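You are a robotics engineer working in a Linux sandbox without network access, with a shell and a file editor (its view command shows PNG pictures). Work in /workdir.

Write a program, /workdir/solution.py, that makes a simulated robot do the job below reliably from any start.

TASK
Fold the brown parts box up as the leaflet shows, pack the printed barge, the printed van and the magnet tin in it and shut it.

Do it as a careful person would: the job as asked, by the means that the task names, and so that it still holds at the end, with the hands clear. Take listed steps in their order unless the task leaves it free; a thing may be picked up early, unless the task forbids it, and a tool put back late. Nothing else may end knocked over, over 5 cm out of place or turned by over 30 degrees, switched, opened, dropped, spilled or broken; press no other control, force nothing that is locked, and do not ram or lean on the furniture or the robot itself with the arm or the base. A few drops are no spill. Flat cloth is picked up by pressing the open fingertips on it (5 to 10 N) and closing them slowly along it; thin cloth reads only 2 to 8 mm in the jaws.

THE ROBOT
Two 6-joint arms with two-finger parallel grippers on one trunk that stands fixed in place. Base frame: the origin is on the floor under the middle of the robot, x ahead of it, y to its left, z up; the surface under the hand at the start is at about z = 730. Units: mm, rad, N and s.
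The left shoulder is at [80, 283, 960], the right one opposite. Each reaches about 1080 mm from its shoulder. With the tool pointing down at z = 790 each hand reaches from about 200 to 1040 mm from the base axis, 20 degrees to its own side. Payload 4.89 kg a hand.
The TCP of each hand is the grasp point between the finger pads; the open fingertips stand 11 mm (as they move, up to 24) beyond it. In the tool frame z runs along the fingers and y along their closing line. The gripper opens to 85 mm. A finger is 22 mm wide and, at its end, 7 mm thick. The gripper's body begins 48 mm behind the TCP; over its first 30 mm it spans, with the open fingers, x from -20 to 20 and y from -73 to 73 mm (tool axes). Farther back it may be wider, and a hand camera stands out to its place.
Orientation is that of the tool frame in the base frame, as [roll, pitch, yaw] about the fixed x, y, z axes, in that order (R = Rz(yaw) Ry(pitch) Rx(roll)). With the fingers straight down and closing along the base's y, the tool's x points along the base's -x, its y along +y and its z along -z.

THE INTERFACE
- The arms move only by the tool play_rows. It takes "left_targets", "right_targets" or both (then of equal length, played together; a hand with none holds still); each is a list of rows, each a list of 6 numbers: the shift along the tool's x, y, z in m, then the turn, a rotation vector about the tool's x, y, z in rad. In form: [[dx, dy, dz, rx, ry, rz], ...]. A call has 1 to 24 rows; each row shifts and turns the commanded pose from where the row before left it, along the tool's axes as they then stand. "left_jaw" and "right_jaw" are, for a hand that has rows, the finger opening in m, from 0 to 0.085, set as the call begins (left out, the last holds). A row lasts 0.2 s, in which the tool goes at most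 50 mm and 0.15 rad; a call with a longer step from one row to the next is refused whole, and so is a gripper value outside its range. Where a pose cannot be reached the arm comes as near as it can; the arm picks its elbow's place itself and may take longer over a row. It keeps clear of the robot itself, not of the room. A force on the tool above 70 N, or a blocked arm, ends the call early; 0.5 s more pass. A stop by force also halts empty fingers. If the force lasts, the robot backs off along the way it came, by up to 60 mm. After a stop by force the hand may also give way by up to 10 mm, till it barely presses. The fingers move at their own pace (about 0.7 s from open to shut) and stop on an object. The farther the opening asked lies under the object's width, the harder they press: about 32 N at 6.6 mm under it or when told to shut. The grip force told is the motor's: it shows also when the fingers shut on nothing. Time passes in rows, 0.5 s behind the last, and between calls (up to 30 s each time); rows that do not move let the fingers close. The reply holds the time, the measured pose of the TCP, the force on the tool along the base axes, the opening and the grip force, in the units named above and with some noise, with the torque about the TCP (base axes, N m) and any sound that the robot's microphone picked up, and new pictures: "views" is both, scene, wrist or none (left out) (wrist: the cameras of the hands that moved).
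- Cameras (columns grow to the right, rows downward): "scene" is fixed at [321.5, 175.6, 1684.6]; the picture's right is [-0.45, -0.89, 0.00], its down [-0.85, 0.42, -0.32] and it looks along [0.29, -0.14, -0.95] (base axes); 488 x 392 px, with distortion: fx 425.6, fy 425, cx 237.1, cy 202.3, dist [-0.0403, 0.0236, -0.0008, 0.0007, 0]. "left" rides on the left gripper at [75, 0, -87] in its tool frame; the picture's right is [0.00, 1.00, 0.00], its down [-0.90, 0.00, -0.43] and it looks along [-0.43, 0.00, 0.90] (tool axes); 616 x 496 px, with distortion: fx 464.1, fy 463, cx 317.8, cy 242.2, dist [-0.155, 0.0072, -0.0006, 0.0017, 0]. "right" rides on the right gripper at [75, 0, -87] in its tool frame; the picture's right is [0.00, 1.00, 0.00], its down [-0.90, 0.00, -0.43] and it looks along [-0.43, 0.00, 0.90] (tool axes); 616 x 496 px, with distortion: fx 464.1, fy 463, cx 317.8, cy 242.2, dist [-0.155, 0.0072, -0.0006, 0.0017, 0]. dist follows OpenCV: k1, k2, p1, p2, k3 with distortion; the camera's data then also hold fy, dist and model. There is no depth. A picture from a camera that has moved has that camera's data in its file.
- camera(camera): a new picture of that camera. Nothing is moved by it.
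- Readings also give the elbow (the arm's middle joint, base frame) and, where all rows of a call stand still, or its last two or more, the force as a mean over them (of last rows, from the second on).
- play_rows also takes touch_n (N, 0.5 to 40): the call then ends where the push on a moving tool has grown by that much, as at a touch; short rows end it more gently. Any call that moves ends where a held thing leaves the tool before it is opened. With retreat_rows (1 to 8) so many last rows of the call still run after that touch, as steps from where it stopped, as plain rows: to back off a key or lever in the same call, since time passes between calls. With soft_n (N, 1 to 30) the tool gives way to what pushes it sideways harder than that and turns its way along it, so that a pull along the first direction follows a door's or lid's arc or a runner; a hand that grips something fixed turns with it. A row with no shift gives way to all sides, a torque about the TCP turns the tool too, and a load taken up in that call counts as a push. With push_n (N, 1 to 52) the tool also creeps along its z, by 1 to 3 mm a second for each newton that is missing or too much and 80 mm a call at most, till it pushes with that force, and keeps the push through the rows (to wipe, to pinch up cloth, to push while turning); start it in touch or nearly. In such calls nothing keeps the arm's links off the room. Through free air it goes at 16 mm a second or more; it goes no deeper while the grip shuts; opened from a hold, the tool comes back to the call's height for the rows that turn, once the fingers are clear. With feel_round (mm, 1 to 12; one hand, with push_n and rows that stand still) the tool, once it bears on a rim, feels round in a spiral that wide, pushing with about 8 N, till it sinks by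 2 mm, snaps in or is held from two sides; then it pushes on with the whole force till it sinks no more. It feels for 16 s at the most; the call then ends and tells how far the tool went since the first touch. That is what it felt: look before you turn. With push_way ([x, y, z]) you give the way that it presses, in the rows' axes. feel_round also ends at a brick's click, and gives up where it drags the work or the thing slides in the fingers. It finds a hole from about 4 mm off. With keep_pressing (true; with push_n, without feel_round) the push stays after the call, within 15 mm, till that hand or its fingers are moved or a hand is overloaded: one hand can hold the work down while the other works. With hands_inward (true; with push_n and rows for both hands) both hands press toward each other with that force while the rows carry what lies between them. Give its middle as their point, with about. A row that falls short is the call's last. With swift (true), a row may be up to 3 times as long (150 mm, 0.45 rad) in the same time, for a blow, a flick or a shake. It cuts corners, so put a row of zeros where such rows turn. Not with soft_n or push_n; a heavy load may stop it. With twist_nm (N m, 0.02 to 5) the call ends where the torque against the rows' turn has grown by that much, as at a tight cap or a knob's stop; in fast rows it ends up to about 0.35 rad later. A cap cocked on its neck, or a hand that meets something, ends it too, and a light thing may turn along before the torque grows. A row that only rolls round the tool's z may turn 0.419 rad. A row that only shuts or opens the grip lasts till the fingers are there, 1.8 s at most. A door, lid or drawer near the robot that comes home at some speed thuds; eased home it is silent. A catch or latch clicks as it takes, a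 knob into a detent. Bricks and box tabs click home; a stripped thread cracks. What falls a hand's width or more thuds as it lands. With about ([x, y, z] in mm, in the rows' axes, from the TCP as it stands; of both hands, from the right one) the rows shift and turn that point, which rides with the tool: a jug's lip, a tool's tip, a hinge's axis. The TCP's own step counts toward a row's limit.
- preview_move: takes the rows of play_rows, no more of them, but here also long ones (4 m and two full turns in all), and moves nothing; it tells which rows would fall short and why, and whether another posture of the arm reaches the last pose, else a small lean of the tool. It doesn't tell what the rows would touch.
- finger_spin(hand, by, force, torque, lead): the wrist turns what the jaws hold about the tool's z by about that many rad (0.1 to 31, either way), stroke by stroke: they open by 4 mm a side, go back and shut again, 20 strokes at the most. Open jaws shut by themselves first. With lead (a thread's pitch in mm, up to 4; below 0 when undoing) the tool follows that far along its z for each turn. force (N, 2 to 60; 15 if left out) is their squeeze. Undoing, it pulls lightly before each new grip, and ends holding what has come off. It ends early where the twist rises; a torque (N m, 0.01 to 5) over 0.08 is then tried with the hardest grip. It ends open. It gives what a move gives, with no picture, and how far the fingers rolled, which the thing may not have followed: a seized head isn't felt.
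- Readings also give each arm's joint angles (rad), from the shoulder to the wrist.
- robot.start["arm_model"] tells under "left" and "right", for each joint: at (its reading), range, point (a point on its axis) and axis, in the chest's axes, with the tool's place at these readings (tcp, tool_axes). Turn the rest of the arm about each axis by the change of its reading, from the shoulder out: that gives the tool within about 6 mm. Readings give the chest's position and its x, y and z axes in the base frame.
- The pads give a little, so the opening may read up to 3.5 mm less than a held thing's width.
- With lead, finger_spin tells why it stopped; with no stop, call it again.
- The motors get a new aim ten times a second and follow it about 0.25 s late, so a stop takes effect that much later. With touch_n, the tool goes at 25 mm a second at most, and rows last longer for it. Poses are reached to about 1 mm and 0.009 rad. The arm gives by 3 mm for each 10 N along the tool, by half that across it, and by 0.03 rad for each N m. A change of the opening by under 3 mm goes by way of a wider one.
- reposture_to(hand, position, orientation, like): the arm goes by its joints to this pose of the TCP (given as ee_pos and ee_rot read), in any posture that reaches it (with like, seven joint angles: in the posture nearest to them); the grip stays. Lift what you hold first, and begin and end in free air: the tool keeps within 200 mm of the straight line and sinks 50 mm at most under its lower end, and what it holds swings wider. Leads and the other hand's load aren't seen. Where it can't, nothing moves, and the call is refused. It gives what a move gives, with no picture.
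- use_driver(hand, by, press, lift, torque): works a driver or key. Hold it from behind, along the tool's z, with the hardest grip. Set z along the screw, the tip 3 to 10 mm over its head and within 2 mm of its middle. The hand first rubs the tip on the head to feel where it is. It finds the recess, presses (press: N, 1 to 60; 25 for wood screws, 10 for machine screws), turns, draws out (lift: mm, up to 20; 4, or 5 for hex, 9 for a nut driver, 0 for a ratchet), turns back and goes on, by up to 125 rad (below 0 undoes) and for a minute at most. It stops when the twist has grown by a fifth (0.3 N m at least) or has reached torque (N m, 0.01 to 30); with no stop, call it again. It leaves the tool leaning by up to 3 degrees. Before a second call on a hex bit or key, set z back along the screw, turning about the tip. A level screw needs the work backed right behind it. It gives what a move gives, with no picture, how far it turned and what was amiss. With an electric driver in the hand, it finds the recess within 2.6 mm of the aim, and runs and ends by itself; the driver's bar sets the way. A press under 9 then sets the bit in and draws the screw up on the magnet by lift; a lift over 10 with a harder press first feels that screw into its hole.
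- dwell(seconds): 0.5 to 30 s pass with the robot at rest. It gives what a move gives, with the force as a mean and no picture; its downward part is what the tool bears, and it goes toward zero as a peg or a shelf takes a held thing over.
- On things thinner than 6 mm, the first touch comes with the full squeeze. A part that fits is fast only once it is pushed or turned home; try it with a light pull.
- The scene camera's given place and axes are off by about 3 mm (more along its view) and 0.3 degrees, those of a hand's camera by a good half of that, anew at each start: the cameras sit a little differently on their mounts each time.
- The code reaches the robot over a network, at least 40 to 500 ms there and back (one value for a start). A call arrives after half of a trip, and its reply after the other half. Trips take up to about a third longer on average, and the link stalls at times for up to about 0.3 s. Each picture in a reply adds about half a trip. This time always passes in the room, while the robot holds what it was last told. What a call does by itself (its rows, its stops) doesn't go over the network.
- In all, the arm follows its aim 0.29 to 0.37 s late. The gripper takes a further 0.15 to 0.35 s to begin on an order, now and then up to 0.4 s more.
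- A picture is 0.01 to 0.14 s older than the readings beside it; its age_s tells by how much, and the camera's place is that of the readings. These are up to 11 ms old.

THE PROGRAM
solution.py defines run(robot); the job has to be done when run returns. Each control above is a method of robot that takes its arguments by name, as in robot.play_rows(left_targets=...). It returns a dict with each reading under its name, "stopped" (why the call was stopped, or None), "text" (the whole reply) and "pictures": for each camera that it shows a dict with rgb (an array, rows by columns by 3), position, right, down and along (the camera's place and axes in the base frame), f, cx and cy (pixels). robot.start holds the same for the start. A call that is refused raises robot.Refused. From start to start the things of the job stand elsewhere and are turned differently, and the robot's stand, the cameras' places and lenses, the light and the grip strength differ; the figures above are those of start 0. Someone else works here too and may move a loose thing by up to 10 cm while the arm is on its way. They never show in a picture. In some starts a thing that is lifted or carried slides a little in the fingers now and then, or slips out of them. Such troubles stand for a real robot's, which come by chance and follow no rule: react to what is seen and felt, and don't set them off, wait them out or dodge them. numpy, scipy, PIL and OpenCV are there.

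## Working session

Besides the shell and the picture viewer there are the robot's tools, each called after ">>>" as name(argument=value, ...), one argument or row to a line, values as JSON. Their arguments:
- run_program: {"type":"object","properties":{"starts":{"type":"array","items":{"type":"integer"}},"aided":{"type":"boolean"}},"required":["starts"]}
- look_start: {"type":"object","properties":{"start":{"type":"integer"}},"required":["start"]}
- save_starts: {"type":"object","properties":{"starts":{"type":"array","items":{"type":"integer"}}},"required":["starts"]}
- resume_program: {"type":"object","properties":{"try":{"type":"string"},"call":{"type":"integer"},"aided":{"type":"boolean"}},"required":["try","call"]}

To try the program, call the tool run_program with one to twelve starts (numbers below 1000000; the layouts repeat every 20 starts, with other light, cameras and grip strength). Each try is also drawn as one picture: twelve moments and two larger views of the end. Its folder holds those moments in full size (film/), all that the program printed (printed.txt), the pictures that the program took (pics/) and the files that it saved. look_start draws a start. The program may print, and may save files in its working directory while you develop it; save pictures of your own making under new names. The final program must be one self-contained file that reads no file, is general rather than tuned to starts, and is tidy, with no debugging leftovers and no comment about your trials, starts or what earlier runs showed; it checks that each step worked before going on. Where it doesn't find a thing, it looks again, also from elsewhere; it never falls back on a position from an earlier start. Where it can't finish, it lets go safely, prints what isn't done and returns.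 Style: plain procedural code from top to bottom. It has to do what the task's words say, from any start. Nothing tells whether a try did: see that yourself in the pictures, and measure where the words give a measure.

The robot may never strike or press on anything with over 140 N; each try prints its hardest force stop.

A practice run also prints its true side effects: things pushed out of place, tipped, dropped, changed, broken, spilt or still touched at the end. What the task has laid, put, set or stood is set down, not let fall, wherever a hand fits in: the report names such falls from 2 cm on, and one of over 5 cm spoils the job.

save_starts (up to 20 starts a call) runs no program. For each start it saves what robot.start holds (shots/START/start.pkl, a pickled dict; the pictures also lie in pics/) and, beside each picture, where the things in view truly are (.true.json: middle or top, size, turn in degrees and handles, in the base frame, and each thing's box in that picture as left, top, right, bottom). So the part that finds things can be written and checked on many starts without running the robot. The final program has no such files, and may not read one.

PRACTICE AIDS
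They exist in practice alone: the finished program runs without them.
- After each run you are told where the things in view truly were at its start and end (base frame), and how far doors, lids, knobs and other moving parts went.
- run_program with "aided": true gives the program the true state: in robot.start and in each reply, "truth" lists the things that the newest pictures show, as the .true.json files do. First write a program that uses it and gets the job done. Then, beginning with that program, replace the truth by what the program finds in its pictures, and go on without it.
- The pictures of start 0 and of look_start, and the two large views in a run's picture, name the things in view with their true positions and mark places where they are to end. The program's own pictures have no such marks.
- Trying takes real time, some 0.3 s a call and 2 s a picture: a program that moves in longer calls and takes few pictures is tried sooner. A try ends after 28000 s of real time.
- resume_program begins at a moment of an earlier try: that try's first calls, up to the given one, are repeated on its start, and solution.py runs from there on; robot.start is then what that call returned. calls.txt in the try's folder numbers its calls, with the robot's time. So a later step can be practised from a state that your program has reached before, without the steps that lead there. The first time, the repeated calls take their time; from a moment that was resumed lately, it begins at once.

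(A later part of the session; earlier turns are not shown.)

```bash
cd /workdir && cat src/p1_base.py src/p2_arm.py src/p3_vision.py src/p4_map.py
```

```text
"""Fold the parts box, pack the barge, the van and the tin in it, and shut it.

Lengths are in mm, forces in N and angles in degrees.  A pose is a 4 x 4 matrix.  The box
frame lies on the table under the middle of the box's floor, x to its right, y toward its lid.
"""
from types import SimpleNamespace

import cv2
import numpy as np
from scipy.spatial import cKDTree
from scipy.spatial.transform import Rotation

HANDS = {'left': 1, 'right': -1}
OTHER = {'left': 'right', 'right': 'left'}
UP = np.array([0.0, 0.0, 1.0])
FRONT, BACK = (0, -1), (0, 1)
CARD = 3.0
TRIES = 5
MAP_MIDDLE, MAP_HALF = (600, -100), 800
CELL = 0.4  # map cells to the mm

# Each item: its length, width and height, then its middle and the heading of its length in the
# box, and whether the jaws close along its length.
ITEMS = {
    'van': ((48, 24, 19), (27, -16), 0, False),
    'barge': ((86, 31, 18), (-40, 4), 90, False),
    'tin': ((54, 40, 17), (27, 26), 0, True),
}


def both_halves(points):
    """An outline that is symmetric in x, from its right half."""
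    return points + [(-x, y) for x, y in points[::-1]]


# Each panel of the flat blank: its parent, a point of its crease, the way out from it, its outline.
PANELS = {
    'floor': (None, None, None, both_halves([(81.5, -61.5), (81.5, 61.5)])),
    'front wall': ('floor', (0, -61.5), FRONT, both_halves([(83, -106.5), (83, -61.5)])),
    'wall top': ('front wall', (0, -106.5), FRONT, both_halves([(78.5, -113.2), (78.5, -106.5)])),
    'inner wall': ('wall top', (0, -113.2), FRONT, both_halves(
        [(27, -156), (27, -159), (62, -159), (62, -156), (76, -156), (76, -113.2)])),
    'back wall': ('floor', (0, 61.5), BACK, both_halves([(83, 61.5), (83, 106.5)])),
    'lid': ('back wall', (0, 106.5), BACK, both_halves([(77, 106.5), (77, 219.6)])),
    'flap': ('lid', (0, 219.6), BACK, both_halves([(72, 219.6), (72, 240), (60, 257)])),
}
for _name, _sign in (('right', 1), ('left', -1)):
    for _panel, _parent, (_x, _y), (_dx, _dy), _outline in (
        ('side', 'floor', (81.5, 0), (1, 0), [(81.5, -58.5), (126.5, -58.5), (126.5, 58.5), (81.5, 58.5)]),
        ('front ear', _name + ' side', (104, -58.5), FRONT,
         [(84.5, -58.5), (84.5, -116), (115, -116), (124.5, -96), (124.5, -58.5)]),
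        ('back ear', _name + ' side', (104, 58.5), BACK,
         [(84.5, 58.5), (84.5, 110.5), (115, 110.5), (124.5, 91), (124.5, 58.5)]),
        ('wing', 'lid', (77, 176), (1, 0),
         [(77, 113), (93, 119), (102, 131), (114.5, 153), (114.5, 199), (77, 213)]),
    ):
        PANELS[f'{_name} {_panel}'] = (
            _parent, (_sign * _x, _y), (_sign * _dx, _dy), [(_sign * x, y) for x, y in _outline])

state = SimpleNamespace()


class Trouble(Exception):
    """A step could not be done."""


# ------------------------------------------------------------------------------------ geometry

def unit(vector):
    vector = np.asarray(vector, float)
    return vector / np.linalg.norm(vector, axis=-1, keepdims=True)


def heading(angle):
    return np.array([np.cos(np.radians(angle)), np.sin(np.radians(angle))])


def bearing(vector):
    return np.degrees(np.arctan2(vector[1], vector[0]))


def wrapped(angle, period=360):
    return (angle + period / 2) % period - period / 2


def level(xy, z=0.0):
    return np.array([xy[0], xy[1], z], float)


def pose(position, axes):
    matrix = np.eye(4)
    matrix[:3, :3], matrix[:3, 3] = axes, position
    return matrix


def shifted(poses, offset):
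    return pose(offset, np.eye(3)) @ poses


def raised(poses, height):
    return shifted(poses, UP * height)


def backed(poses, distance):
    return poses @ pose(-UP * distance, np.eye(3))


def carried(frame, points):
    return np.asarray(points, float) @ frame[:3, :3].T + frame[:3, 3]


def table_frame(place):
    """The frame on the table at a place (x, y, heading)."""
    cos, sin = heading(place[2])
    return pose(level(place, state.table), [[cos, -sin, 0], [sin, cos, 0], [0, 0, 1]])


def tool_axes(out, lean=0.0):
    """Fingers down, the camera toward `out`, and the wrist leaning that way."""
    out = unit(level(out))
    cos, sin = heading(lean)
    x, z = out * cos - UP * sin, -out * sin - UP * cos
    return np.column_stack([x, np.cross(z, x), z])


def tip_depth(opening):
    """How far the fingertips stand beyond the TCP."""
    return np.sqrt(57.15 ** 2 - (opening / 2 - 4.9) ** 2) - 32.05


def box_faces(folds):
    """Both faces of every panel in the box frame, for the given crease angles."""
    frames, faces = {}, {}
    for name, (parent, crease, out, outline) in PANELS.items():
        frames[name] = frames.get(parent, np.eye(4))
        if folds.get(name):
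            turn = cv2.Rodrigues(np.array([out[1], -out[0], 0]) * np.radians(folds[name]))[0]
            pivot = level(crease, CARD / 2)
            frames[name] = frames[name] @ pose(pivot - turn @ pivot, turn)
        corners = [(x, y, z) for z in (0, CARD) for x, y in outline]
        faces[name] = carried(frames[name], corners).reshape(2, -1, 3)
    return faces


# ----------------------------------------------------------------------------------- arm model

def arm_joints(hand, poses):
    """The arm's joint points for each tool pose, and how many mm it is from the end of its reach."""
    side = HANDS[hand]
    base = np.array([60.0, 420.0 * side, 960.0])
    along = poses[:, :3, 2]
    wrist = poses[:, :3, 3] - 242 * along
    offset = wrist - base
    radius = np.hypot(offset[:, 0], offset[:, 1])
    pan = np.arctan2(offset[:, 1], offset[:, 0]) + side * np.arcsin(np.minimum(134 / radius, 1))
    ahead = np.column_stack([np.cos(pan), np.sin(pan), 0 * pan])
    inward = side * np.cross(ahead, UP)
    link = side * unit(np.cross(inward, along))
    bend = wrist - 100 * link
    forward, upward = ((bend - base) * ahead).sum(1), bend[:, 2] - base[2]
    span = np.hypot(forward, upward)
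    rise = np.arctan2(upward, forward) + np.arccos(
        np.clip((425 ** 2 + span ** 2 - 392 ** 2) / (850 * span), -1, 1))
    elbow = base + 425 * (ahead * np.cos(rise)[:, None] + UP * np.sin(rise)[:, None])
    spin = np.degrees(np.arctan2((link * poses[:, :3, 1]).sum(1), -(link * poses[:, :3, 0]).sum(1)))
    spare = np.min([800 - span, span - 140, radius - 190, 4 * (172 - abs(spin))], axis=0)
    return SimpleNamespace(base=base, inward=inward, elbow=elbow, bend=bend, wrist=wrist, link=link,
                           spin=spin, spare=spare)


def arm_spheres(hand, poses, opening=0.0):
    """Spheres that cover the gripper closely and the arm's links with some room to spare."""
    finger = opening / 2
    gripper = [(0, 0, -60, 34), (0, 0, -100, 40), (0, 0, -140, 42), (78, 0, -94, 28), (-38, 0, -99, 24)]
    for side in (1, -1):
        gripper += [(0, side * (finger + 3), tip_depth(opening) - 11, 12), (0, side * (finger + 5), -8, 14),
                    (0, side * (14 + 0.9 * finger), -28, 19), (0, side * (42 + finger / 5), -58, 22)]
    gripper = np.array(gripper, float)
    centres = [np.einsum('nij,kj->nki', poses[:, :3, :3], gripper[:, :3]) + poses[:, None, :3, 3]]
    radii = [gripper[:, 3]]
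    arm = arm_joints(hand, poses)
    along, inward = poses[:, :3, 2], arm.inward
    for start, end, count, radius in (
        (arm.wrist + 55 * along, arm.wrist - 20 * along, 3, 52),
        (arm.wrist - 50 * arm.link, arm.bend - 10 * arm.link, 2, 52),
        (arm.bend - 45 * inward, arm.bend - 145 * inward, 3, 52),
        (arm.bend - 127 * inward, arm.elbow + 7 * inward, 8, 52),
        (arm.elbow + 20 * inward, arm.elbow + 150 * inward, 3, 70),
        (arm.elbow + 138 * inward, arm.base + 138 * inward, 6, 68),
    ):
        centres.append(np.linspace(start, end, count, axis=1))
        radii.append(np.full(count, radius))
    return np.concatenate(centres, 1), np.concatenate(radii), arm.spare


def clearance(hand, poses, opening=0.0, obstacles=(), other=None):
    """For each pose, the arm's least distance from its limits, the obstacles and the other arm."""
    centres, radii, least = arm_spheres(hand, np.reshape(poses, (-1, 4, 4)), opening)
    beyond_bar = np.maximum(centres[..., [0, 2]] - [160, 800], 0)
    least = np.minimum(least, (np.linalg.norm(beyond_bar, axis=-1) - radii).min(1))
    for tree in obstacles:
        least = np.minimum(least, (tree.query(centres, distance_upper_bound=130)[0] - radii).min(1) - 4)
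    if other is not None:
        gaps = np.linalg.norm(centres[:, :, None] - other[0][0], axis=-1) - radii[:, None] - other[1]
        least = np.minimum(least, gaps.min((1, 2)))
    return least


def measured(hand):
    turn = Rotation.from_euler('xyz', state.reading[hand + '_ee_rot'])
    return pose(state.reading[hand + '_ee_pos'], turn.as_matrix())


def spheres_now(hand):
    return arm_spheres(hand, measured(hand)[None], np.clip(state.reading[hand + '_opening'], 0, 85))


# -------------------------------------------------------------------------------------- vision

def top_view(picture, middle, half, scale, height=0.0):
    """The picture laid on a level plane: a square of the table with `scale` pixels a mm."""
    camera = np.array(picture['position'], float)
    axes = np.array([picture['right'], picture['down'], picture['along']], float)
    lens = np.array([[picture['f'], 0, picture['cx']], [0, picture['fy'], picture['cy']], [0, 0, 1]])
    size = int(2 * half * scale)
    corner = np.array(middle[:2], float) - half
    plane = state.table + height
    to_ray = axes @ np.column_stack([[1 / scale, 0, 0], [0, 1 / scale, 0], level(corner, plane) - camera])
    columns, rows = np.meshgrid(np.arange(size), np.arange(size))
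    rays = np.dstack([columns, rows, np.ones_like(rows)]) @ to_ray.T
    u, v = cv2.initUndistortRectifyMap(lens, np.array(picture['dist'], float), np.linalg.inv(to_ray),
                                       np.eye(3), (size, size), cv2.CV_32FC1)
    rgb = np.asarray(picture['rgb'], np.float32)
    seen = (np.hypot(rays[..., 0], rays[..., 1]) < 1.15 * rays[..., 2]) & (u > 2) & (v > 2)
    seen &= (u < rgb.shape[1] - 3) & (v < rgb.shape[0] - 3)
    rays = unit(rays).astype(np.float32)
    for centre, radius in picture['arms']:
        toward = (axes @ (centre - camera)).astype(np.float32)
        if toward[2] > radius:
            seen &= rays @ toward < np.sqrt(toward @ toward - radius ** 2)
    logs = np.log(cv2.remap(cv2.GaussianBlur(rgb, (0, 0), 0.7), u, v, cv2.INTER_LINEAR) + 4)
    return SimpleNamespace(camera=camera, corner=corner, scale=scale, plane=plane, seen=seen,
                           light=logs.mean(2), tint=logs[..., :2] - logs[..., 1:])


def view_pixels(view, points):
    """Where points in space show in a top view."""
    stretch = (view.camera[2] - view.plane) / np.maximum(view.camera[2] - points[..., 2:], 20)
    return (view.camera[:2] + (points[..., :2] - view.camera[:2]) * stretch - view.corner) * view.scale


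def disc(radius):
    size = 2 * int(round(radius)) + 1
    return cv2.getStructuringElement(cv2.MORPH_ELLIPSE, (size, size))


def distance_from(mask):
    return cv2.distanceTransform(np.uint8(~mask), cv2.DIST_L2, 5)


def grown(mask, radius):
    return distance_from(mask) <= radius if radius >= 0 else distance_from(~mask) > -radius


def silhouette(view, place, folds):
    mask = np.zeros(view.seen.shape, np.uint8)
    frame = table_frame(place)
    for faces in box_faces(folds).values():
        for face in view_pixels(view, carried(frame, faces)):
            cv2.fillPoly(mask, [np.int32(np.round(face * 16))], 1, cv2.LINE_8, 4)
    return mask.astype(bool)


def search_box(picture, middle, half):
    """Rough places of the box: the best match of its outline, either way round."""
    view = top_view(picture, middle, half + 290, 0.25)
    warmth = view.tint.sum(2)
    warmth = np.clip(warmth - np.percentile(warmth[view.seen], 25), 0.15, 0.5)
    warmth[~view.seen] = 0.3
    expected = middle if state.box is None else state.box
    stencil = SimpleNamespace(**vars(view))
    stencil.corner, stencil.seen = np.array(expected[:2]) - 290, np.zeros((145, 145), bool)
    matches = []
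    for angle in range(0, 360, 5):
        inside = silhouette(stencil, (*expected[:2], angle), state.folds)
        rim, ring = inside & ~grown(inside, -7), grown(inside, 5) & ~inside
        template = 0.7 * rim / rim.sum() + 0.3 * inside / inside.sum() - ring / ring.sum()
        _, score, _, at = cv2.minMaxLoc(cv2.matchTemplate(warmth, np.float32(template), cv2.TM_CCORR))
        matches.append((score, *(view.corner + 290 + np.array(at) / view.scale), angle))
    best = max(matches)
    turned = max(match for match in matches if abs(wrapped(match[3] - best[3])) > 150)
    return np.array(best[1:]), np.array(turned[1:])


def colours(view, inside):
    """The tints of the card and of the table round it, and the table's brightness."""
    core = grown(inside, -6 * view.scale) & view.seen
    ring = grown(inside, 45 * view.scale) & ~grown(inside, 8 * view.scale) & view.seen
    if min(core.sum(), ring.sum()) < 2000 * view.scale ** 2:
        return None
    warmth = view.tint.sum(2)
    ring &= warmth <= np.percentile(warmth[ring], 70)
    return SimpleNamespace(card=np.median(view.tint[core], 0), table=np.median(view.tint[ring], 0),
                           light=np.median(view.light[ring]))


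def card_evidence(view, colour):
    """+1 where the view shows card, -1 where it shows the table, 0 where it shows neither."""
    contrast = colour.card - colour.table
    relative = view.tint - colour.table
    share = relative @ contrast / (contrast @ contrast)
    aside = abs(relative @ unit([-contrast[1], contrast[0]]))
    known = view.seen & (aside < 0.15) & (view.light > colour.light - 1.3)
    return np.float32(np.clip(3 * (share - 0.5), -1, 1) * known)


def fit_box(picture, place, folds, loose=()):
    """Fit the box's place and the `loose` creases to its silhouette; tell how well its edge agrees."""
    near = picture['position'][2] < state.table + 700
    view = top_view(picture, carried(table_frame(place), (0, 50, 0)), 270, 1.0 if near else 0.6)
    colour = colours(view, silhouette(view, place, folds))
    if colour is None or (colour.card - colour.table).sum() < 0.2:
        return SimpleNamespace(place=place, folds=folds, agreement=0.0)
    evidence = card_evidence(view, colour)

    def outline(values):
        return silhouette(view, values[:3], {**folds, **dict(zip(loose, values[3:]))})

    values = np.array([*place, *(folds.get(name, 0) for name in loose)], float)
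    strides = np.diag([1, 1, 0.35] + [2.5] * len(loose))
    strides[2, :2] = heading(place[2]) * 0.3
    best = evidence[outline(values)].sum()
    for size in (6, 3, 1.5, 0.7, 0.3):
        for index in range(3, len(values) if size == 3 else 3):
            for angle in range(0, 106, 15):
                trial = np.r_[values[:index], angle, values[index + 1:]]
                score = evidence[outline(trial)].sum()
                if score > best + 150:
                    values, best = trial, score
        improved = True
        while improved:
            improved = False
            for stride in np.vstack([strides, -strides]) * size:
                score = evidence[outline(values + stride)].sum()
                if score > best + (2 if stride[:3].any() else 12) * size:
                    values, best, improved = values + stride, score, True
    inside = outline(values)
    within = evidence[grown(inside, -1 * view.scale) & ~grown(inside, -5 * view.scale)]
    beyond = evidence[grown(inside, 5 * view.scale) & ~grown(inside, 1 * view.scale)]
    agreement = (within.sum() - beyond.sum()) / (abs(within).sum() + abs(beyond).sum() + 200)
    return SimpleNamespace(place=values[:3], folds={**folds, **dict(zip(loose, values[3:]))},
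                           agreement=agreement, colour=colour)


def closed(mask, radius):
    return grown(grown(mask, radius), -radius)


def opened(mask, radius):
    return grown(grown(mask, -radius), radius)


def part_with(mask, seed, least):
    """The connected parts of a mask that share at least so many cells with the seed."""
    _, labels = cv2.connectedComponents(np.uint8(mask), connectivity=4)
    return mask & np.isin(labels, np.flatnonzero(np.bincount(labels[seed], minlength=1) >= least))


def slope(view, blur):
    """The change of brightness for each mm."""
    return np.hypot(*np.gradient(cv2.GaussianBlur(view.light, (0, 0), blur * view.scale))) * view.scale


def add_to_map(picture):
    """Note where this picture shows bare table, the green mat and printed leaflets."""
    colour = state.colours[picture['name']]
    view = top_view(picture, MAP_MIDDLE, MAP_HALF, CELL)
    box = silhouette(view, state.box, state.folds)
    tint, light, change = view.tint - colour.table, view.light - colour.light, slope(view, 2.5)
    plain = view.seen & (abs(tint).max(2) < 0.11) & (light > -0.6) & (change < 0.004)
    seed = grown(box, 30 * CELL) | grown(state.bare, -40 * CELL)
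    bare = grown(part_with(grown(plain, -3 * CELL), seed, 300 * CELL ** 2), 6 * CELL)
    pale = view.seen & (abs(tint).max(2) < 0.2) & (light > -0.35) & ~bare
    printed = (change > 0.012) & grown(opened(pale, 8 * CELL), 8 * CELL) & ~grown(box, 15 * CELL)
    leaflet = opened(closed(printed, 45 * CELL) & ~opened(bare, 10 * CELL), 48 * CELL)
    state.bare |= bare
    state.covered |= grown(box, 8 * CELL)
    state.leaflets |= grown(leaflet, 20 * CELL) & ~bare & ~box
    state.mat |= opened(view.seen & (tint[..., 0] < -0.25) & (tint[..., 1] > 0), 8 * CELL)


def finish_map():
    """Work out where the table bears the box, and a cloud of points over all that stands on it."""
    hull = np.zeros(state.bare.shape, np.uint8)
    cv2.fillConvexPoly(hull, cv2.convexHull(cv2.findNonZero(np.uint8(state.bare))), 1)
    mat = closed(state.mat, 120 * CELL)
    taken = mat | (state.leaflets & ~state.bare)
    support = closed(state.bare | state.covered, 50 * CELL) & (hull > 0) & ~taken
    state.support = part_with(opened(support, 25 * CELL), state.covered, 1)
    state.room = distance_from(~state.support) / CELL
    state.gap = distance_from(taken) / CELL
    beyond = distance_from(part_with(opened(support, 110 * CELL), state.covered, 1)) / CELL
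    height = np.where(grown(mat, -15 * CELL), np.where(beyond < 230, 40, 200), 0.0)
    height = np.where(state.leaflets & ~state.bare & (beyond < 330), np.minimum(1.4 * beyond, 270), height)
    rows, columns = np.nonzero(height[::4, ::4] > 0)
    xy = np.column_stack([columns, rows]) * 4 / CELL + np.subtract(MAP_MIDDLE, MAP_HALF)
    state.scenery = cKDTree(np.column_stack([xy, state.table + height[::4, ::4][rows, columns]]))


def on_map(layer, points):
    cells = np.round((np.asarray(points)[..., :2] - np.subtract(MAP_MIDDLE, MAP_HALF)) * CELL).astype(int)
    cells = np.clip(cells, 0, len(layer) - 1)
    return layer[cells[..., 1], cells[..., 0]]


def item_evidence(view, colour):
    """For each item, how much each pixel looks like it, from 0 to 1.

    The van is pink, the tin blue with a white label, and the barge a bluer grey than the table.
    """
    tint, light, mm = view.tint - colour.table, view.light - colour.light, view.scale
    red, yellow = tint[..., 0], tint[..., 1]
    lit = view.seen & (light > -1.5)
    pink = lit & (red > 0.2) & (yellow < 0.4 * red)
    blue = opened(lit & (red + yellow < -0.19) & (yellow < -0.09), 1.5 * mm)
    grey = lit & (abs(tint).max(2) < 0.14)
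    label = grey & (light - cv2.morphologyEx(light, cv2.MORPH_OPEN, disc(20 * mm)) > 0.3)
    tin = closed(blue | (opened(label, 8 * mm) & grown(blue, 28 * mm)), 16 * mm)
    cold = np.clip(-cv2.GaussianBlur(red + yellow, (0, 0), 1.0 * mm) / 0.065, -0.5, 1.3)
    return {'van': pink, 'tin': tin, 'barge': cold * (grey & (light > -0.8) & ~grown(tin, 8 * mm))}


def find_items(picture, names, middle, half, scale, least):
    """The places of those of these items that the picture shows on the table."""
    view = top_view(picture, middle, half, scale, height=11)
    reach = int(65 * scale)
    xs, ys = np.meshgrid(*[np.arange(-reach, reach + 1) / scale] * 2)
    cells = np.dstack(np.meshgrid(*[np.arange(len(view.seen))] * 2)) / scale + view.corner
    possible = on_map(grown(state.support, 40 * CELL), cells) & view.seen
    found, evidence = {}, item_evidence(view, state.colours[picture['name']])
    for name in names:
        length, width, _ = ITEMS[name][0]
        matches = []
        for angle in range(0, 180, 3):
            cos, sin = heading(angle)
            outside = np.maximum(abs(xs * cos + ys * sin) - length / 2, abs(ys * cos - xs * sin) - width / 2)
            inside = np.clip(0.5 - outside / 4, 0, 1)
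            ring = np.clip(1 - abs(outside - 11) / 9, 0, 1)
            scores = cv2.filter2D(np.float32(evidence[name]), -1, inside / inside.sum() - ring / ring.sum())
            _, score, _, at = cv2.minMaxLoc(scores * possible)
            matches.append((score, *(view.corner + np.array(at) / scale), angle))
        if max(matches)[0] > least:
            found[name] = np.array(max(matches)[1:])
    return found
```

```bash
cd /workdir && cat src/p5_paths.py src/p6_plan.py src/dev.py
```

```text
# ------------------------------------------------------------------- tool paths in the box frame

FLOOR_EDGE = 61.5
WALL = 45.0
LID = 114.6
TAB = 36


def fingers(crease, out, point, lean=0.0, corner=-1):
    """Shut fingers, narrow side to the box, with the tip's inner (-1) or outer (+1) corner at a
    point given as (outward, upward) from a crease."""
    axes = tool_axes(out, lean)
    where = level(crease, CARD / 2) + level(out) * point[0] + UP * point[1]
    return pose(where - axes @ (10 * corner, 0, 23), axes)


def at_front(point, lean, corner=-1):
    return fingers((0, -FLOOR_EDGE), FRONT, point, lean, corner)


def at_back(point, lean, corner=-1):
    return fingers((0, FLOOR_EDGE), BACK, point, lean, corner)


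def behind(angle, distance):
    """Where the tip's corner is when it bears on the outer face of a panel raised to this angle."""
    return distance * heading(angle) - 2.5 * heading(angle + 90)


def on_lid(wall, lid, distance):
    return WALL * heading(wall) + behind(wall + lid, distance)


def sweep_path(crease, out, length, top, lean=20, depth=11):
    """Get under a panel that stands off the table, and fold it over to `top`."""
    path = []
    for angle in np.linspace(15, top, int((top - 15) / 7) + 2):
        tilt = max(0, min(np.interp(angle, [25, 60], [min(10, lean), lean]), 174 - angle))
        if angle < 90 - tilt:
            point = (length * heading(angle) - 1.5 * heading(angle + 90)
                     - depth * heading(90 - tilt) + heading(-tilt))
        else:
            point = behind(angle, length - depth)
        lowest = 20 * np.sin(np.radians(tilt)) + 3.5
        if angle < 57 and point[1] < lowest:
            point = point + (lowest - point[1]) * np.array([np.tan(np.radians(tilt)), 1])
        path.append(fingers(crease, out, point, tilt))
    return np.array([shifted(path[0], level(out) * 8)] + path)


def ear_path(side, end, side_angle):
    """Swing an ear of a raised side inward, far enough that it springs back to square."""
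    crease = np.array([side * (81.5 + 26 / np.tan(np.radians(side_angle))), end * 58.5, 16])
    tip = np.array([(a * x, b * y, 0) for x, y in ((11, 6.5), (7, 12)) for a in (1, -1) for b in (1, -1)])
    path = []
    for angle in np.linspace(-45, 162, 23):
        axes = tool_axes((side, 0), np.interp(angle, [90, 150], [10, -2]))
        cos, sin = heading(angle)
        along, normal = np.array([-side * sin, end * cos, 0]), np.array([-side * cos, -end * sin, 0])
        where = crease + 38 * along - normal * (1.5 + (tip @ axes.T @ normal).max())
        path.append(pose(where - 24 * axes[:, 2], axes))


def inner_wall_path(way, creased=False):
    """Carry the front wall up by its inner wall, roll that over the ears, and push it down inside.

    The wall stays short of square until the ears have drawn the sides upright.  Once it is creased
    the wall stands half up, and is pushed by its own face instead.
    """
    if creased:
        path = [at_front(point, 0) for point in ((62, 24), (42, 27), (20, 36), (2, 40), (-1, 47), (-8, 51), (-26, 50))]
    else:
        path = [at_front(point, lean) for point, lean in (
            ((101, 11), 10), ((93, 11), 10), ((87, 22), 10), ((77, 37), 10), ((60, 56), 10), ((39, 71), 10),
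            ((17, 78), 8), ((-7, 75), 4), ((-27, 63), 0), ((-34, 53), 0))]
    path += [at_front(point, 0, 1) for point in ((-15, 46), (-15, 40), (-20, 34), (-23, 27), (-20, 17), (-16, 8))]
    return shifted(np.array(path), (TAB * way, 0, 0))


def at_tab(point, way, lean=0):
    return shifted(at_front(point, lean, 1), (TAB * way, 0, 0))


def astride_tab(way):
    return pose((TAB * way, -58.3, 7 + tip_depth(10)), tool_axes((way, 0)))


def holding(tip, out, lean=30):
    axes = tool_axes(out, lean)
    return pose(np.array(tip, float) - 24 * axes[:, 2], axes)


def wall_top_holds(way):
    """Ways to press on the top of the front wall, leaning away from the hand that holds its tab."""
    return np.array([holding((-52 * way, -58, 66), heading(90 + 90 * way + turn), lean)
                     for lean in (40, 25) for turn in (0, 25, -25, 45, -45)])


def holds_at(point, away):
    """Ways to pin the flat card at a point, leaning more or less away from the other hand."""
    return np.array([holding(level(point, CARD + 11), heading(bearing(away) + turn))
                     for turn in (0, 30, -30, 60, -60)])


WALL_HOLD = holding((0, -62, 55), FRONT, 45)
RAISE_BACK_WALL = np.array(
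    [at_back(on_lid(*place), lean) for place, lean in (
        ((0, 62, 112), 0), ((0, 64, 106), 15), ((0, 68, 95), 30), ((0, 70, 50), 38), ((0, 72, 20), 40),
        ((5, 65, 20), 40), ((20, 52, 24), 38), ((40, 45, 30), 34), ((60, 42, 36), 30), ((80, 42, 43), 30),
        ((92, 44, 50), 30))])
BRING_LID = np.array(
    [at_back(on_lid(*place), 30) for place in (
        (35, 30, 25), (45, 35, 25), (55, 42, 25), (65, 48, 25), (75, 52, 25), (86, 54, 27), (89, 56, 40),
        (89, 57, 62))])
TUCK_FLAP = np.array([at_front((-FLOOR_EDGE - y, z - CARD / 2), 6)
                      for y, z in ((-85, 84), (-72, 82), (-66, 75), (-58, 64), (-49, 53))])
LEAVE_FLAP = np.array([at_front((18, 58), 6), at_front((38, 88), 30)])
LOWER_LID = np.array([at_back(on_lid(89, lid, 42), 30, 1) for lid in (63, 69, 75, 81)])
PRESS_LID = np.array([at_back(on_lid(89, lid, distance), 30, 1) for lid, distance in ((87, 44), (92, 50))])


def step(out, holds, footing, *ways):
    """What the planner needs to know of a step: the way out, the holder's choices, the points where
    the worker needs the table, and for each way to do it the worker's paths."""
    return SimpleNamespace(out=out, holds=holds, footing=footing,
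                           ways=[np.concatenate([[*path[::3], path[-1]] for path in paths]) for paths in ways])


def side_step(side):
    crease, out = (81.5 * side, 0), (side, 0)
    paths = [[fingers(crease, out, (WALL + 6, 0))], sweep_path(crease, out, WALL, 152),
             ear_path(side, -1, 78), ear_path(side, 1, 78)]
    return step(out, holds_at((-18 * side, 0), (-side, 0)), [(145 * side, 0)], paths)


def wing_step(side):
    crease, out = (77 * side, 176), (side, 0)
    paths = [[fingers(crease, out, (43.5, 0))], sweep_path(crease, out, 37.5, 170, depth=9)]
    return step(out, holds_at((-14 * side, 162), (-side, 0)), [(133 * side, 176)], paths)


STEPS = {
    'right side': side_step(1),
    'left side': side_step(-1),
    'front': step(FRONT, holds_at((0, 30), BACK), [(TAB, -173), (-TAB, -173)],
                  *[[[at_tab((123, 0), way)], inner_wall_path(way), [astride_tab(way)]] for way in (1, -1)]),
    'right wing': wing_step(1),
    'left wing': wing_step(-1),
    'flap': step(BACK, holds_at((0, 145), FRONT), [(0, 275)], [[at_back((202, 0), 0)], [at_back((176, 34), 0)]]),
    'lid': step(BACK, WALL_HOLD[None], [(0, 275)],
                [[at_back((205, 5), 0)], RAISE_BACK_WALL, BRING_LID, PRESS_LID]),
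}


# ------------------------------------------------------------------------------------ planning

def face_points(corners, spacing):
    """Points spread over a flat convex face."""
    rim = np.concatenate([np.linspace(a, b, int(np.linalg.norm(b - a) / spacing) + 2)
                          for a, b in zip(corners, np.roll(corners, 1, 0))])
    middle = corners.mean(0)
    rings = int(np.linalg.norm(corners - middle, axis=1).max() / spacing) + 2
    return np.linspace(rim, middle[None], rings).reshape(-1, 3)


def box_points(folds, spacing=14):
    return np.concatenate([face_points(faces[1], spacing) for faces in box_faces(folds).values()])


def item_points(name, place):
    length, width, height = ITEMS[name][0]
    corners = np.array([(1, 1, 2), (1, -1, 2), (-1, -1, 2), (-1, 1, 2)]) * (length, width, height) / 2
    return carried(table_frame(place), face_points(corners, 10))


def wall_top_hold(hand, way, frame):
    """The hand's best pose to press on the front wall while the other holds a tab, and its room."""
    holds = wall_top_holds(way)
    room = np.min([clearance(hand, frame @ poses, 0, [state.scenery], arm_spheres(OTHER[hand], (frame @ other)[None]))
                   for poses, other in ((raised(holds, -14), at_tab((-9, 2), way)), (backed(holds, 50), at_tab((-9, 2), way)),
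                                        (raised(holds, -14), raised(astride_tab(way), 35)))], axis=0)
    best = np.argmax(np.minimum(room, 12))
    return holds[best], room[best]


def cast(name, place):
    """The best worker, hold and way for a step with the box at this place, and the room they leave."""
    task, frame = STEPS[name], table_frame(place)
    options = []
    for worker in HANDS:
        holder = OTHER[worker]
        holding_room = clearance(holder, frame @ task.holds, 0, [state.scenery])
        for way, poses in zip((1, -1), task.ways):
            working_room = clearance(worker, frame @ poses, 0, [state.scenery]).min()
            if name == 'front' and working_room > -20:
                working_room = min(working_room, wall_top_hold(holder, way, frame)[1])
            for index, hold in enumerate(frame @ task.holds):
                room = min(working_room, holding_room[index])
                if room > -20:
                    room = min(room, clearance(worker, frame @ poses, other=arm_spheres(holder, hold[None])).min())
                options.append((min(room, 25) - 0.5 * index, room, worker, index, way))
    _, room, worker, index, way = max(options)
    return SimpleNamespace(room=room, worker=worker, holder=OTHER[worker], hold=task.holds[index], way=way)


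def slide_path(place):
    """The places that the box passes on its way to this one, turning about the blank's middle."""
    ends = np.array([state.box, place])
    ends[:, :2] += [49 * heading(end[2] + 90) for end in ends]
    path = np.linspace(*ends, 9)
    path[:, :2] -= [49 * heading(between[2] + 90) for between in path]
    return path


def slide_holds(place):
    """Where the hands press to slide the box there: one hand will do unless it has to turn."""
    frames = np.array([table_frame(between) for between in slide_path(place)])
    on_floor = [holding((0, -15, CARD + 2), heading(angle), 12) for angle in (-90, -45, -135, 0, 180)]
    on_lid_ = [holding((0, y, CARD + 2), heading(angle), 12) for y in (190, 135) for angle in (90, 45, 135, 0, 180)]
    for hand in sorted(HANDS, key=lambda hand: -HANDS[hand] * state.box[1]):
        for hold in on_floor:
            if clearance(hand, frames @ hold, 0, [state.scenery]).min() < 3:
                continue
            if place[2] == state.box[2]:
                return {hand: hold}
            for second in on_lid_:
                borne = on_map(state.room, (frames @ second)[:, :3, 3]).min() > 10
                if borne and all(
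                        clearance(OTHER[hand], frame @ second, 0, [state.scenery],
                                  arm_spheres(hand, (frame @ hold)[None]))[0] > 3 for frame in frames[::2]):
                    return {hand: hold, OTHER[hand]: second}
    return None


def keep_out(names, place):
    """Where no item may lie while the box is brought to this place and these steps are done there."""
    low = []
    for name in names:
        centres, radii, _ = arm_spheres('left', np.concatenate(STEPS[name].ways))
        low.append(centres[centres[..., 2] - radii < 24])
    points = [carried(table_frame(place), np.concatenate(low))]
    if np.any(place != state.box):
        card = box_points(state.folds)
        points += [carried(table_frame(between), card) for between in slide_path(place)]
    return cKDTree(np.concatenate(points)[:, :2])


def in_the_way(zone, name, place, margin=20):
    return zone.query(item_points(name, place)[:, :2])[0].min() < margin


def best_place(names):
    """The place, as near as may be, where the table and the arms allow these steps."""
    outline = np.concatenate([faces[0] for faces in box_faces(state.folds).values()])
    footing = np.array([level(point) for name in names for point in STEPS[name].footing]
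                       + [(x, y, 0) for x in (-75, 75) for y in (-55, 55)])
    shifts = np.mgrid[-300:301:15, -300:301:15].reshape(2, -1).T
    travel = np.linalg.norm(shifts, axis=1)
    options = []
    for turn in (0, 20, -20, 40, -40, 60, -60, 80, -80):
        frame = table_frame(state.box + (0, 0, turn))
        room = on_map(state.room, shifts[:, None] + carried(frame, footing)[:, :2]).min(1)
        gap = on_map(state.gap, shifts[:, None] + carried(frame, outline)[:, :2]).min(1)
        cost = (0.2 * travel + 20 * ((travel > 0) | (turn != 0)) + 25 * (turn != 0) + 0.5 * abs(turn)
                + 4 * np.maximum(12 - room, 0) + 4 * np.maximum(12 - gap, 0))
        options += [(cost[i], *shifts[i], turn) for i in np.flatnonzero((room > 0) & (gap > 0))]
    least, best = np.inf, None
    for cost, *change in sorted(options)[:1500]:
        if cost >= least:
            break
        place = state.box + change
        gaps = [on_map(state.gap, carried(table_frame(between), outline)).min() for between in slide_path(place)]
        cost += np.inf if min(gaps) < min(gaps[0], 5) else 0
        for name in names[::-1]:
            if cost < least:
                room = cast(name, place).room
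                cost += np.inf if room < 0 else 6 * max(7 - room, 0)
        if cost < least:
            zone = keep_out(names, place)
            cost += 30 * sum(in_the_way(zone, *item) for item in state.items.items())
        if cost < least and (not any(change) or slide_holds(place)):
            least, best = cost, place
    if best is None:
        raise Trouble('there is no room on the table to go on')
    return best


# ---- dev wrapper
import pickle as _pk, time as _t, traceback as _tb, os as _os
np.set_printoptions(suppress=True,precision=1,linewidth=200)
_L=open('log.txt','w')
def log(*a): _L.write(' '.join(map(str,a))+'\n'); _L.flush()
_T={}; _N=[0]
class _R:
    def __init__(s,r): s.r=r; s.start=r.start; s.Refused=r.Refused
    def __getattr__(s,n):
        def f(**k):
            import sys
            fr=sys._getframe(1); names=[]
            while fr and len(names)<7:
                if fr.f_code.co_name not in('play','move','nudge','run','persevere','go','<module>','<lambda>'): names.append(fr.f_code.co_name)
                if fr.f_code.co_name=='run': break
                fr=fr.f_back
            r=getattr(s.r,n)(**k); _N[0]+=1
            t=r.get('truth')
            if t:
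                t=t.get('things',t) if isinstance(t,dict) else t
                _T.clear(); _T.update({x['name'].replace('brown parts box ',''):x for x in t})
            if n=='camera':
                log(_N[0],'CAM',k['camera'],'<'.join(names[1:4]),' '.join(f"{''.join(w[0] for w in m.split())}={x['now']:.0f}" for m,x in sorted(_T.items()) if abs(x.get('now',0))>1))
            else:
                hs=[h for h in HANDS if h+'_targets' in k] or list(HANDS)
                B=table_frame(state.box) if state.box is not None else np.eye(4)
                heard=[l for l in r['text'].split('\n') if l.startswith('heard') or 'short' in l]
                log(_N[0],'%.0fs'%r['clock'],'<'.join(names[:3]),*['%s %s F%s op%.1f'%(h[0],carried(np.linalg.inv(B),r[h+'_ee_pos']),np.array(r[h+'_force'])@B[:3,:3],r[h+'_opening']) for h in hs],(r['stopped'] or '')[:110],*heard)
            return r
        return f
def _wrap(name,after):
    f=globals()[name]
    def g(*a,**k):
        t=_t.time(); r=f(*a,**k); after(r,a,_t.time()-t); return r
    globals()[name]=g
def _box():
    b=_T.get('brown parts box')
    return ' err %s %.1f'%(state.box[:2]-b['centre'][:2],wrapped(state.box[2]-b['yaw'])) if b and state.box is not None else ''
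_wrap('fit_box',lambda r,a,t:log('   fit %.2f'%r.agreement,r.place,{''.join(w[0] for w in n.split()):round(r.folds[n]) for n in (a[3] if len(a)>3 else ())},'%.1fs'%t))
_wrap('see_box',lambda r,a,t:log('   SEE',a[0]['name'],r,_box()))
_wrap('calibrate',lambda r,a,t:log('   CAL',state.mounts,_box()))
_wrap('best_place',lambda r,a,t:log('   PLACE',r,r-state.box,'%.0fs'%t))
_IN={'van':'printed van','tin':'magnet tin','barge':'printed barge'}
_wrap('find_items',lambda r,a,t:log('   ITEMS',list(a[1]),*['%s %s'%(n,(p[:2]-_T[_IN[n]]['centre'][:2],round(wrapped(p[2]-_T[_IN[n]]['yaw'],180))) if _IN[n] in _T else p) for n,p in r.items()]))
def checkpoint(tag):
    d={k:v for k,v in vars(state).items() if k not in('robot','reading')}
    _pk.dump((_N[0],d),open('ck_%s.pkl'%tag,'wb')); log('== CHECKPOINT',tag,'call',_N[0])
def restore(robot,path):
    n,d=_pk.load(open(path,'rb')); vars(state).update(d); state.robot=robot; state.reading=robot.start; _N[0]=n
def peek(c):
    state.robot.camera(camera=c)

_print=print
def print(*a): log('!!',*a); _print(*a)
def go(robot,ck=None,first=0,last=99):
    robot=_R(robot)
    if ck: restore(robot,ck)
    else: start(robot)
    try:
        for i,job in enumerate(jobs()):
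            if first<=i<=last:
                persevere(*job[1:]); checkpoint('j%d'%i)
        if last==99:
            for h in HANDS: park(h)
            peek('scene')
    except Exception:
        log(_tb.format_exc()); _print(_tb.format_exc()[-300:])
```

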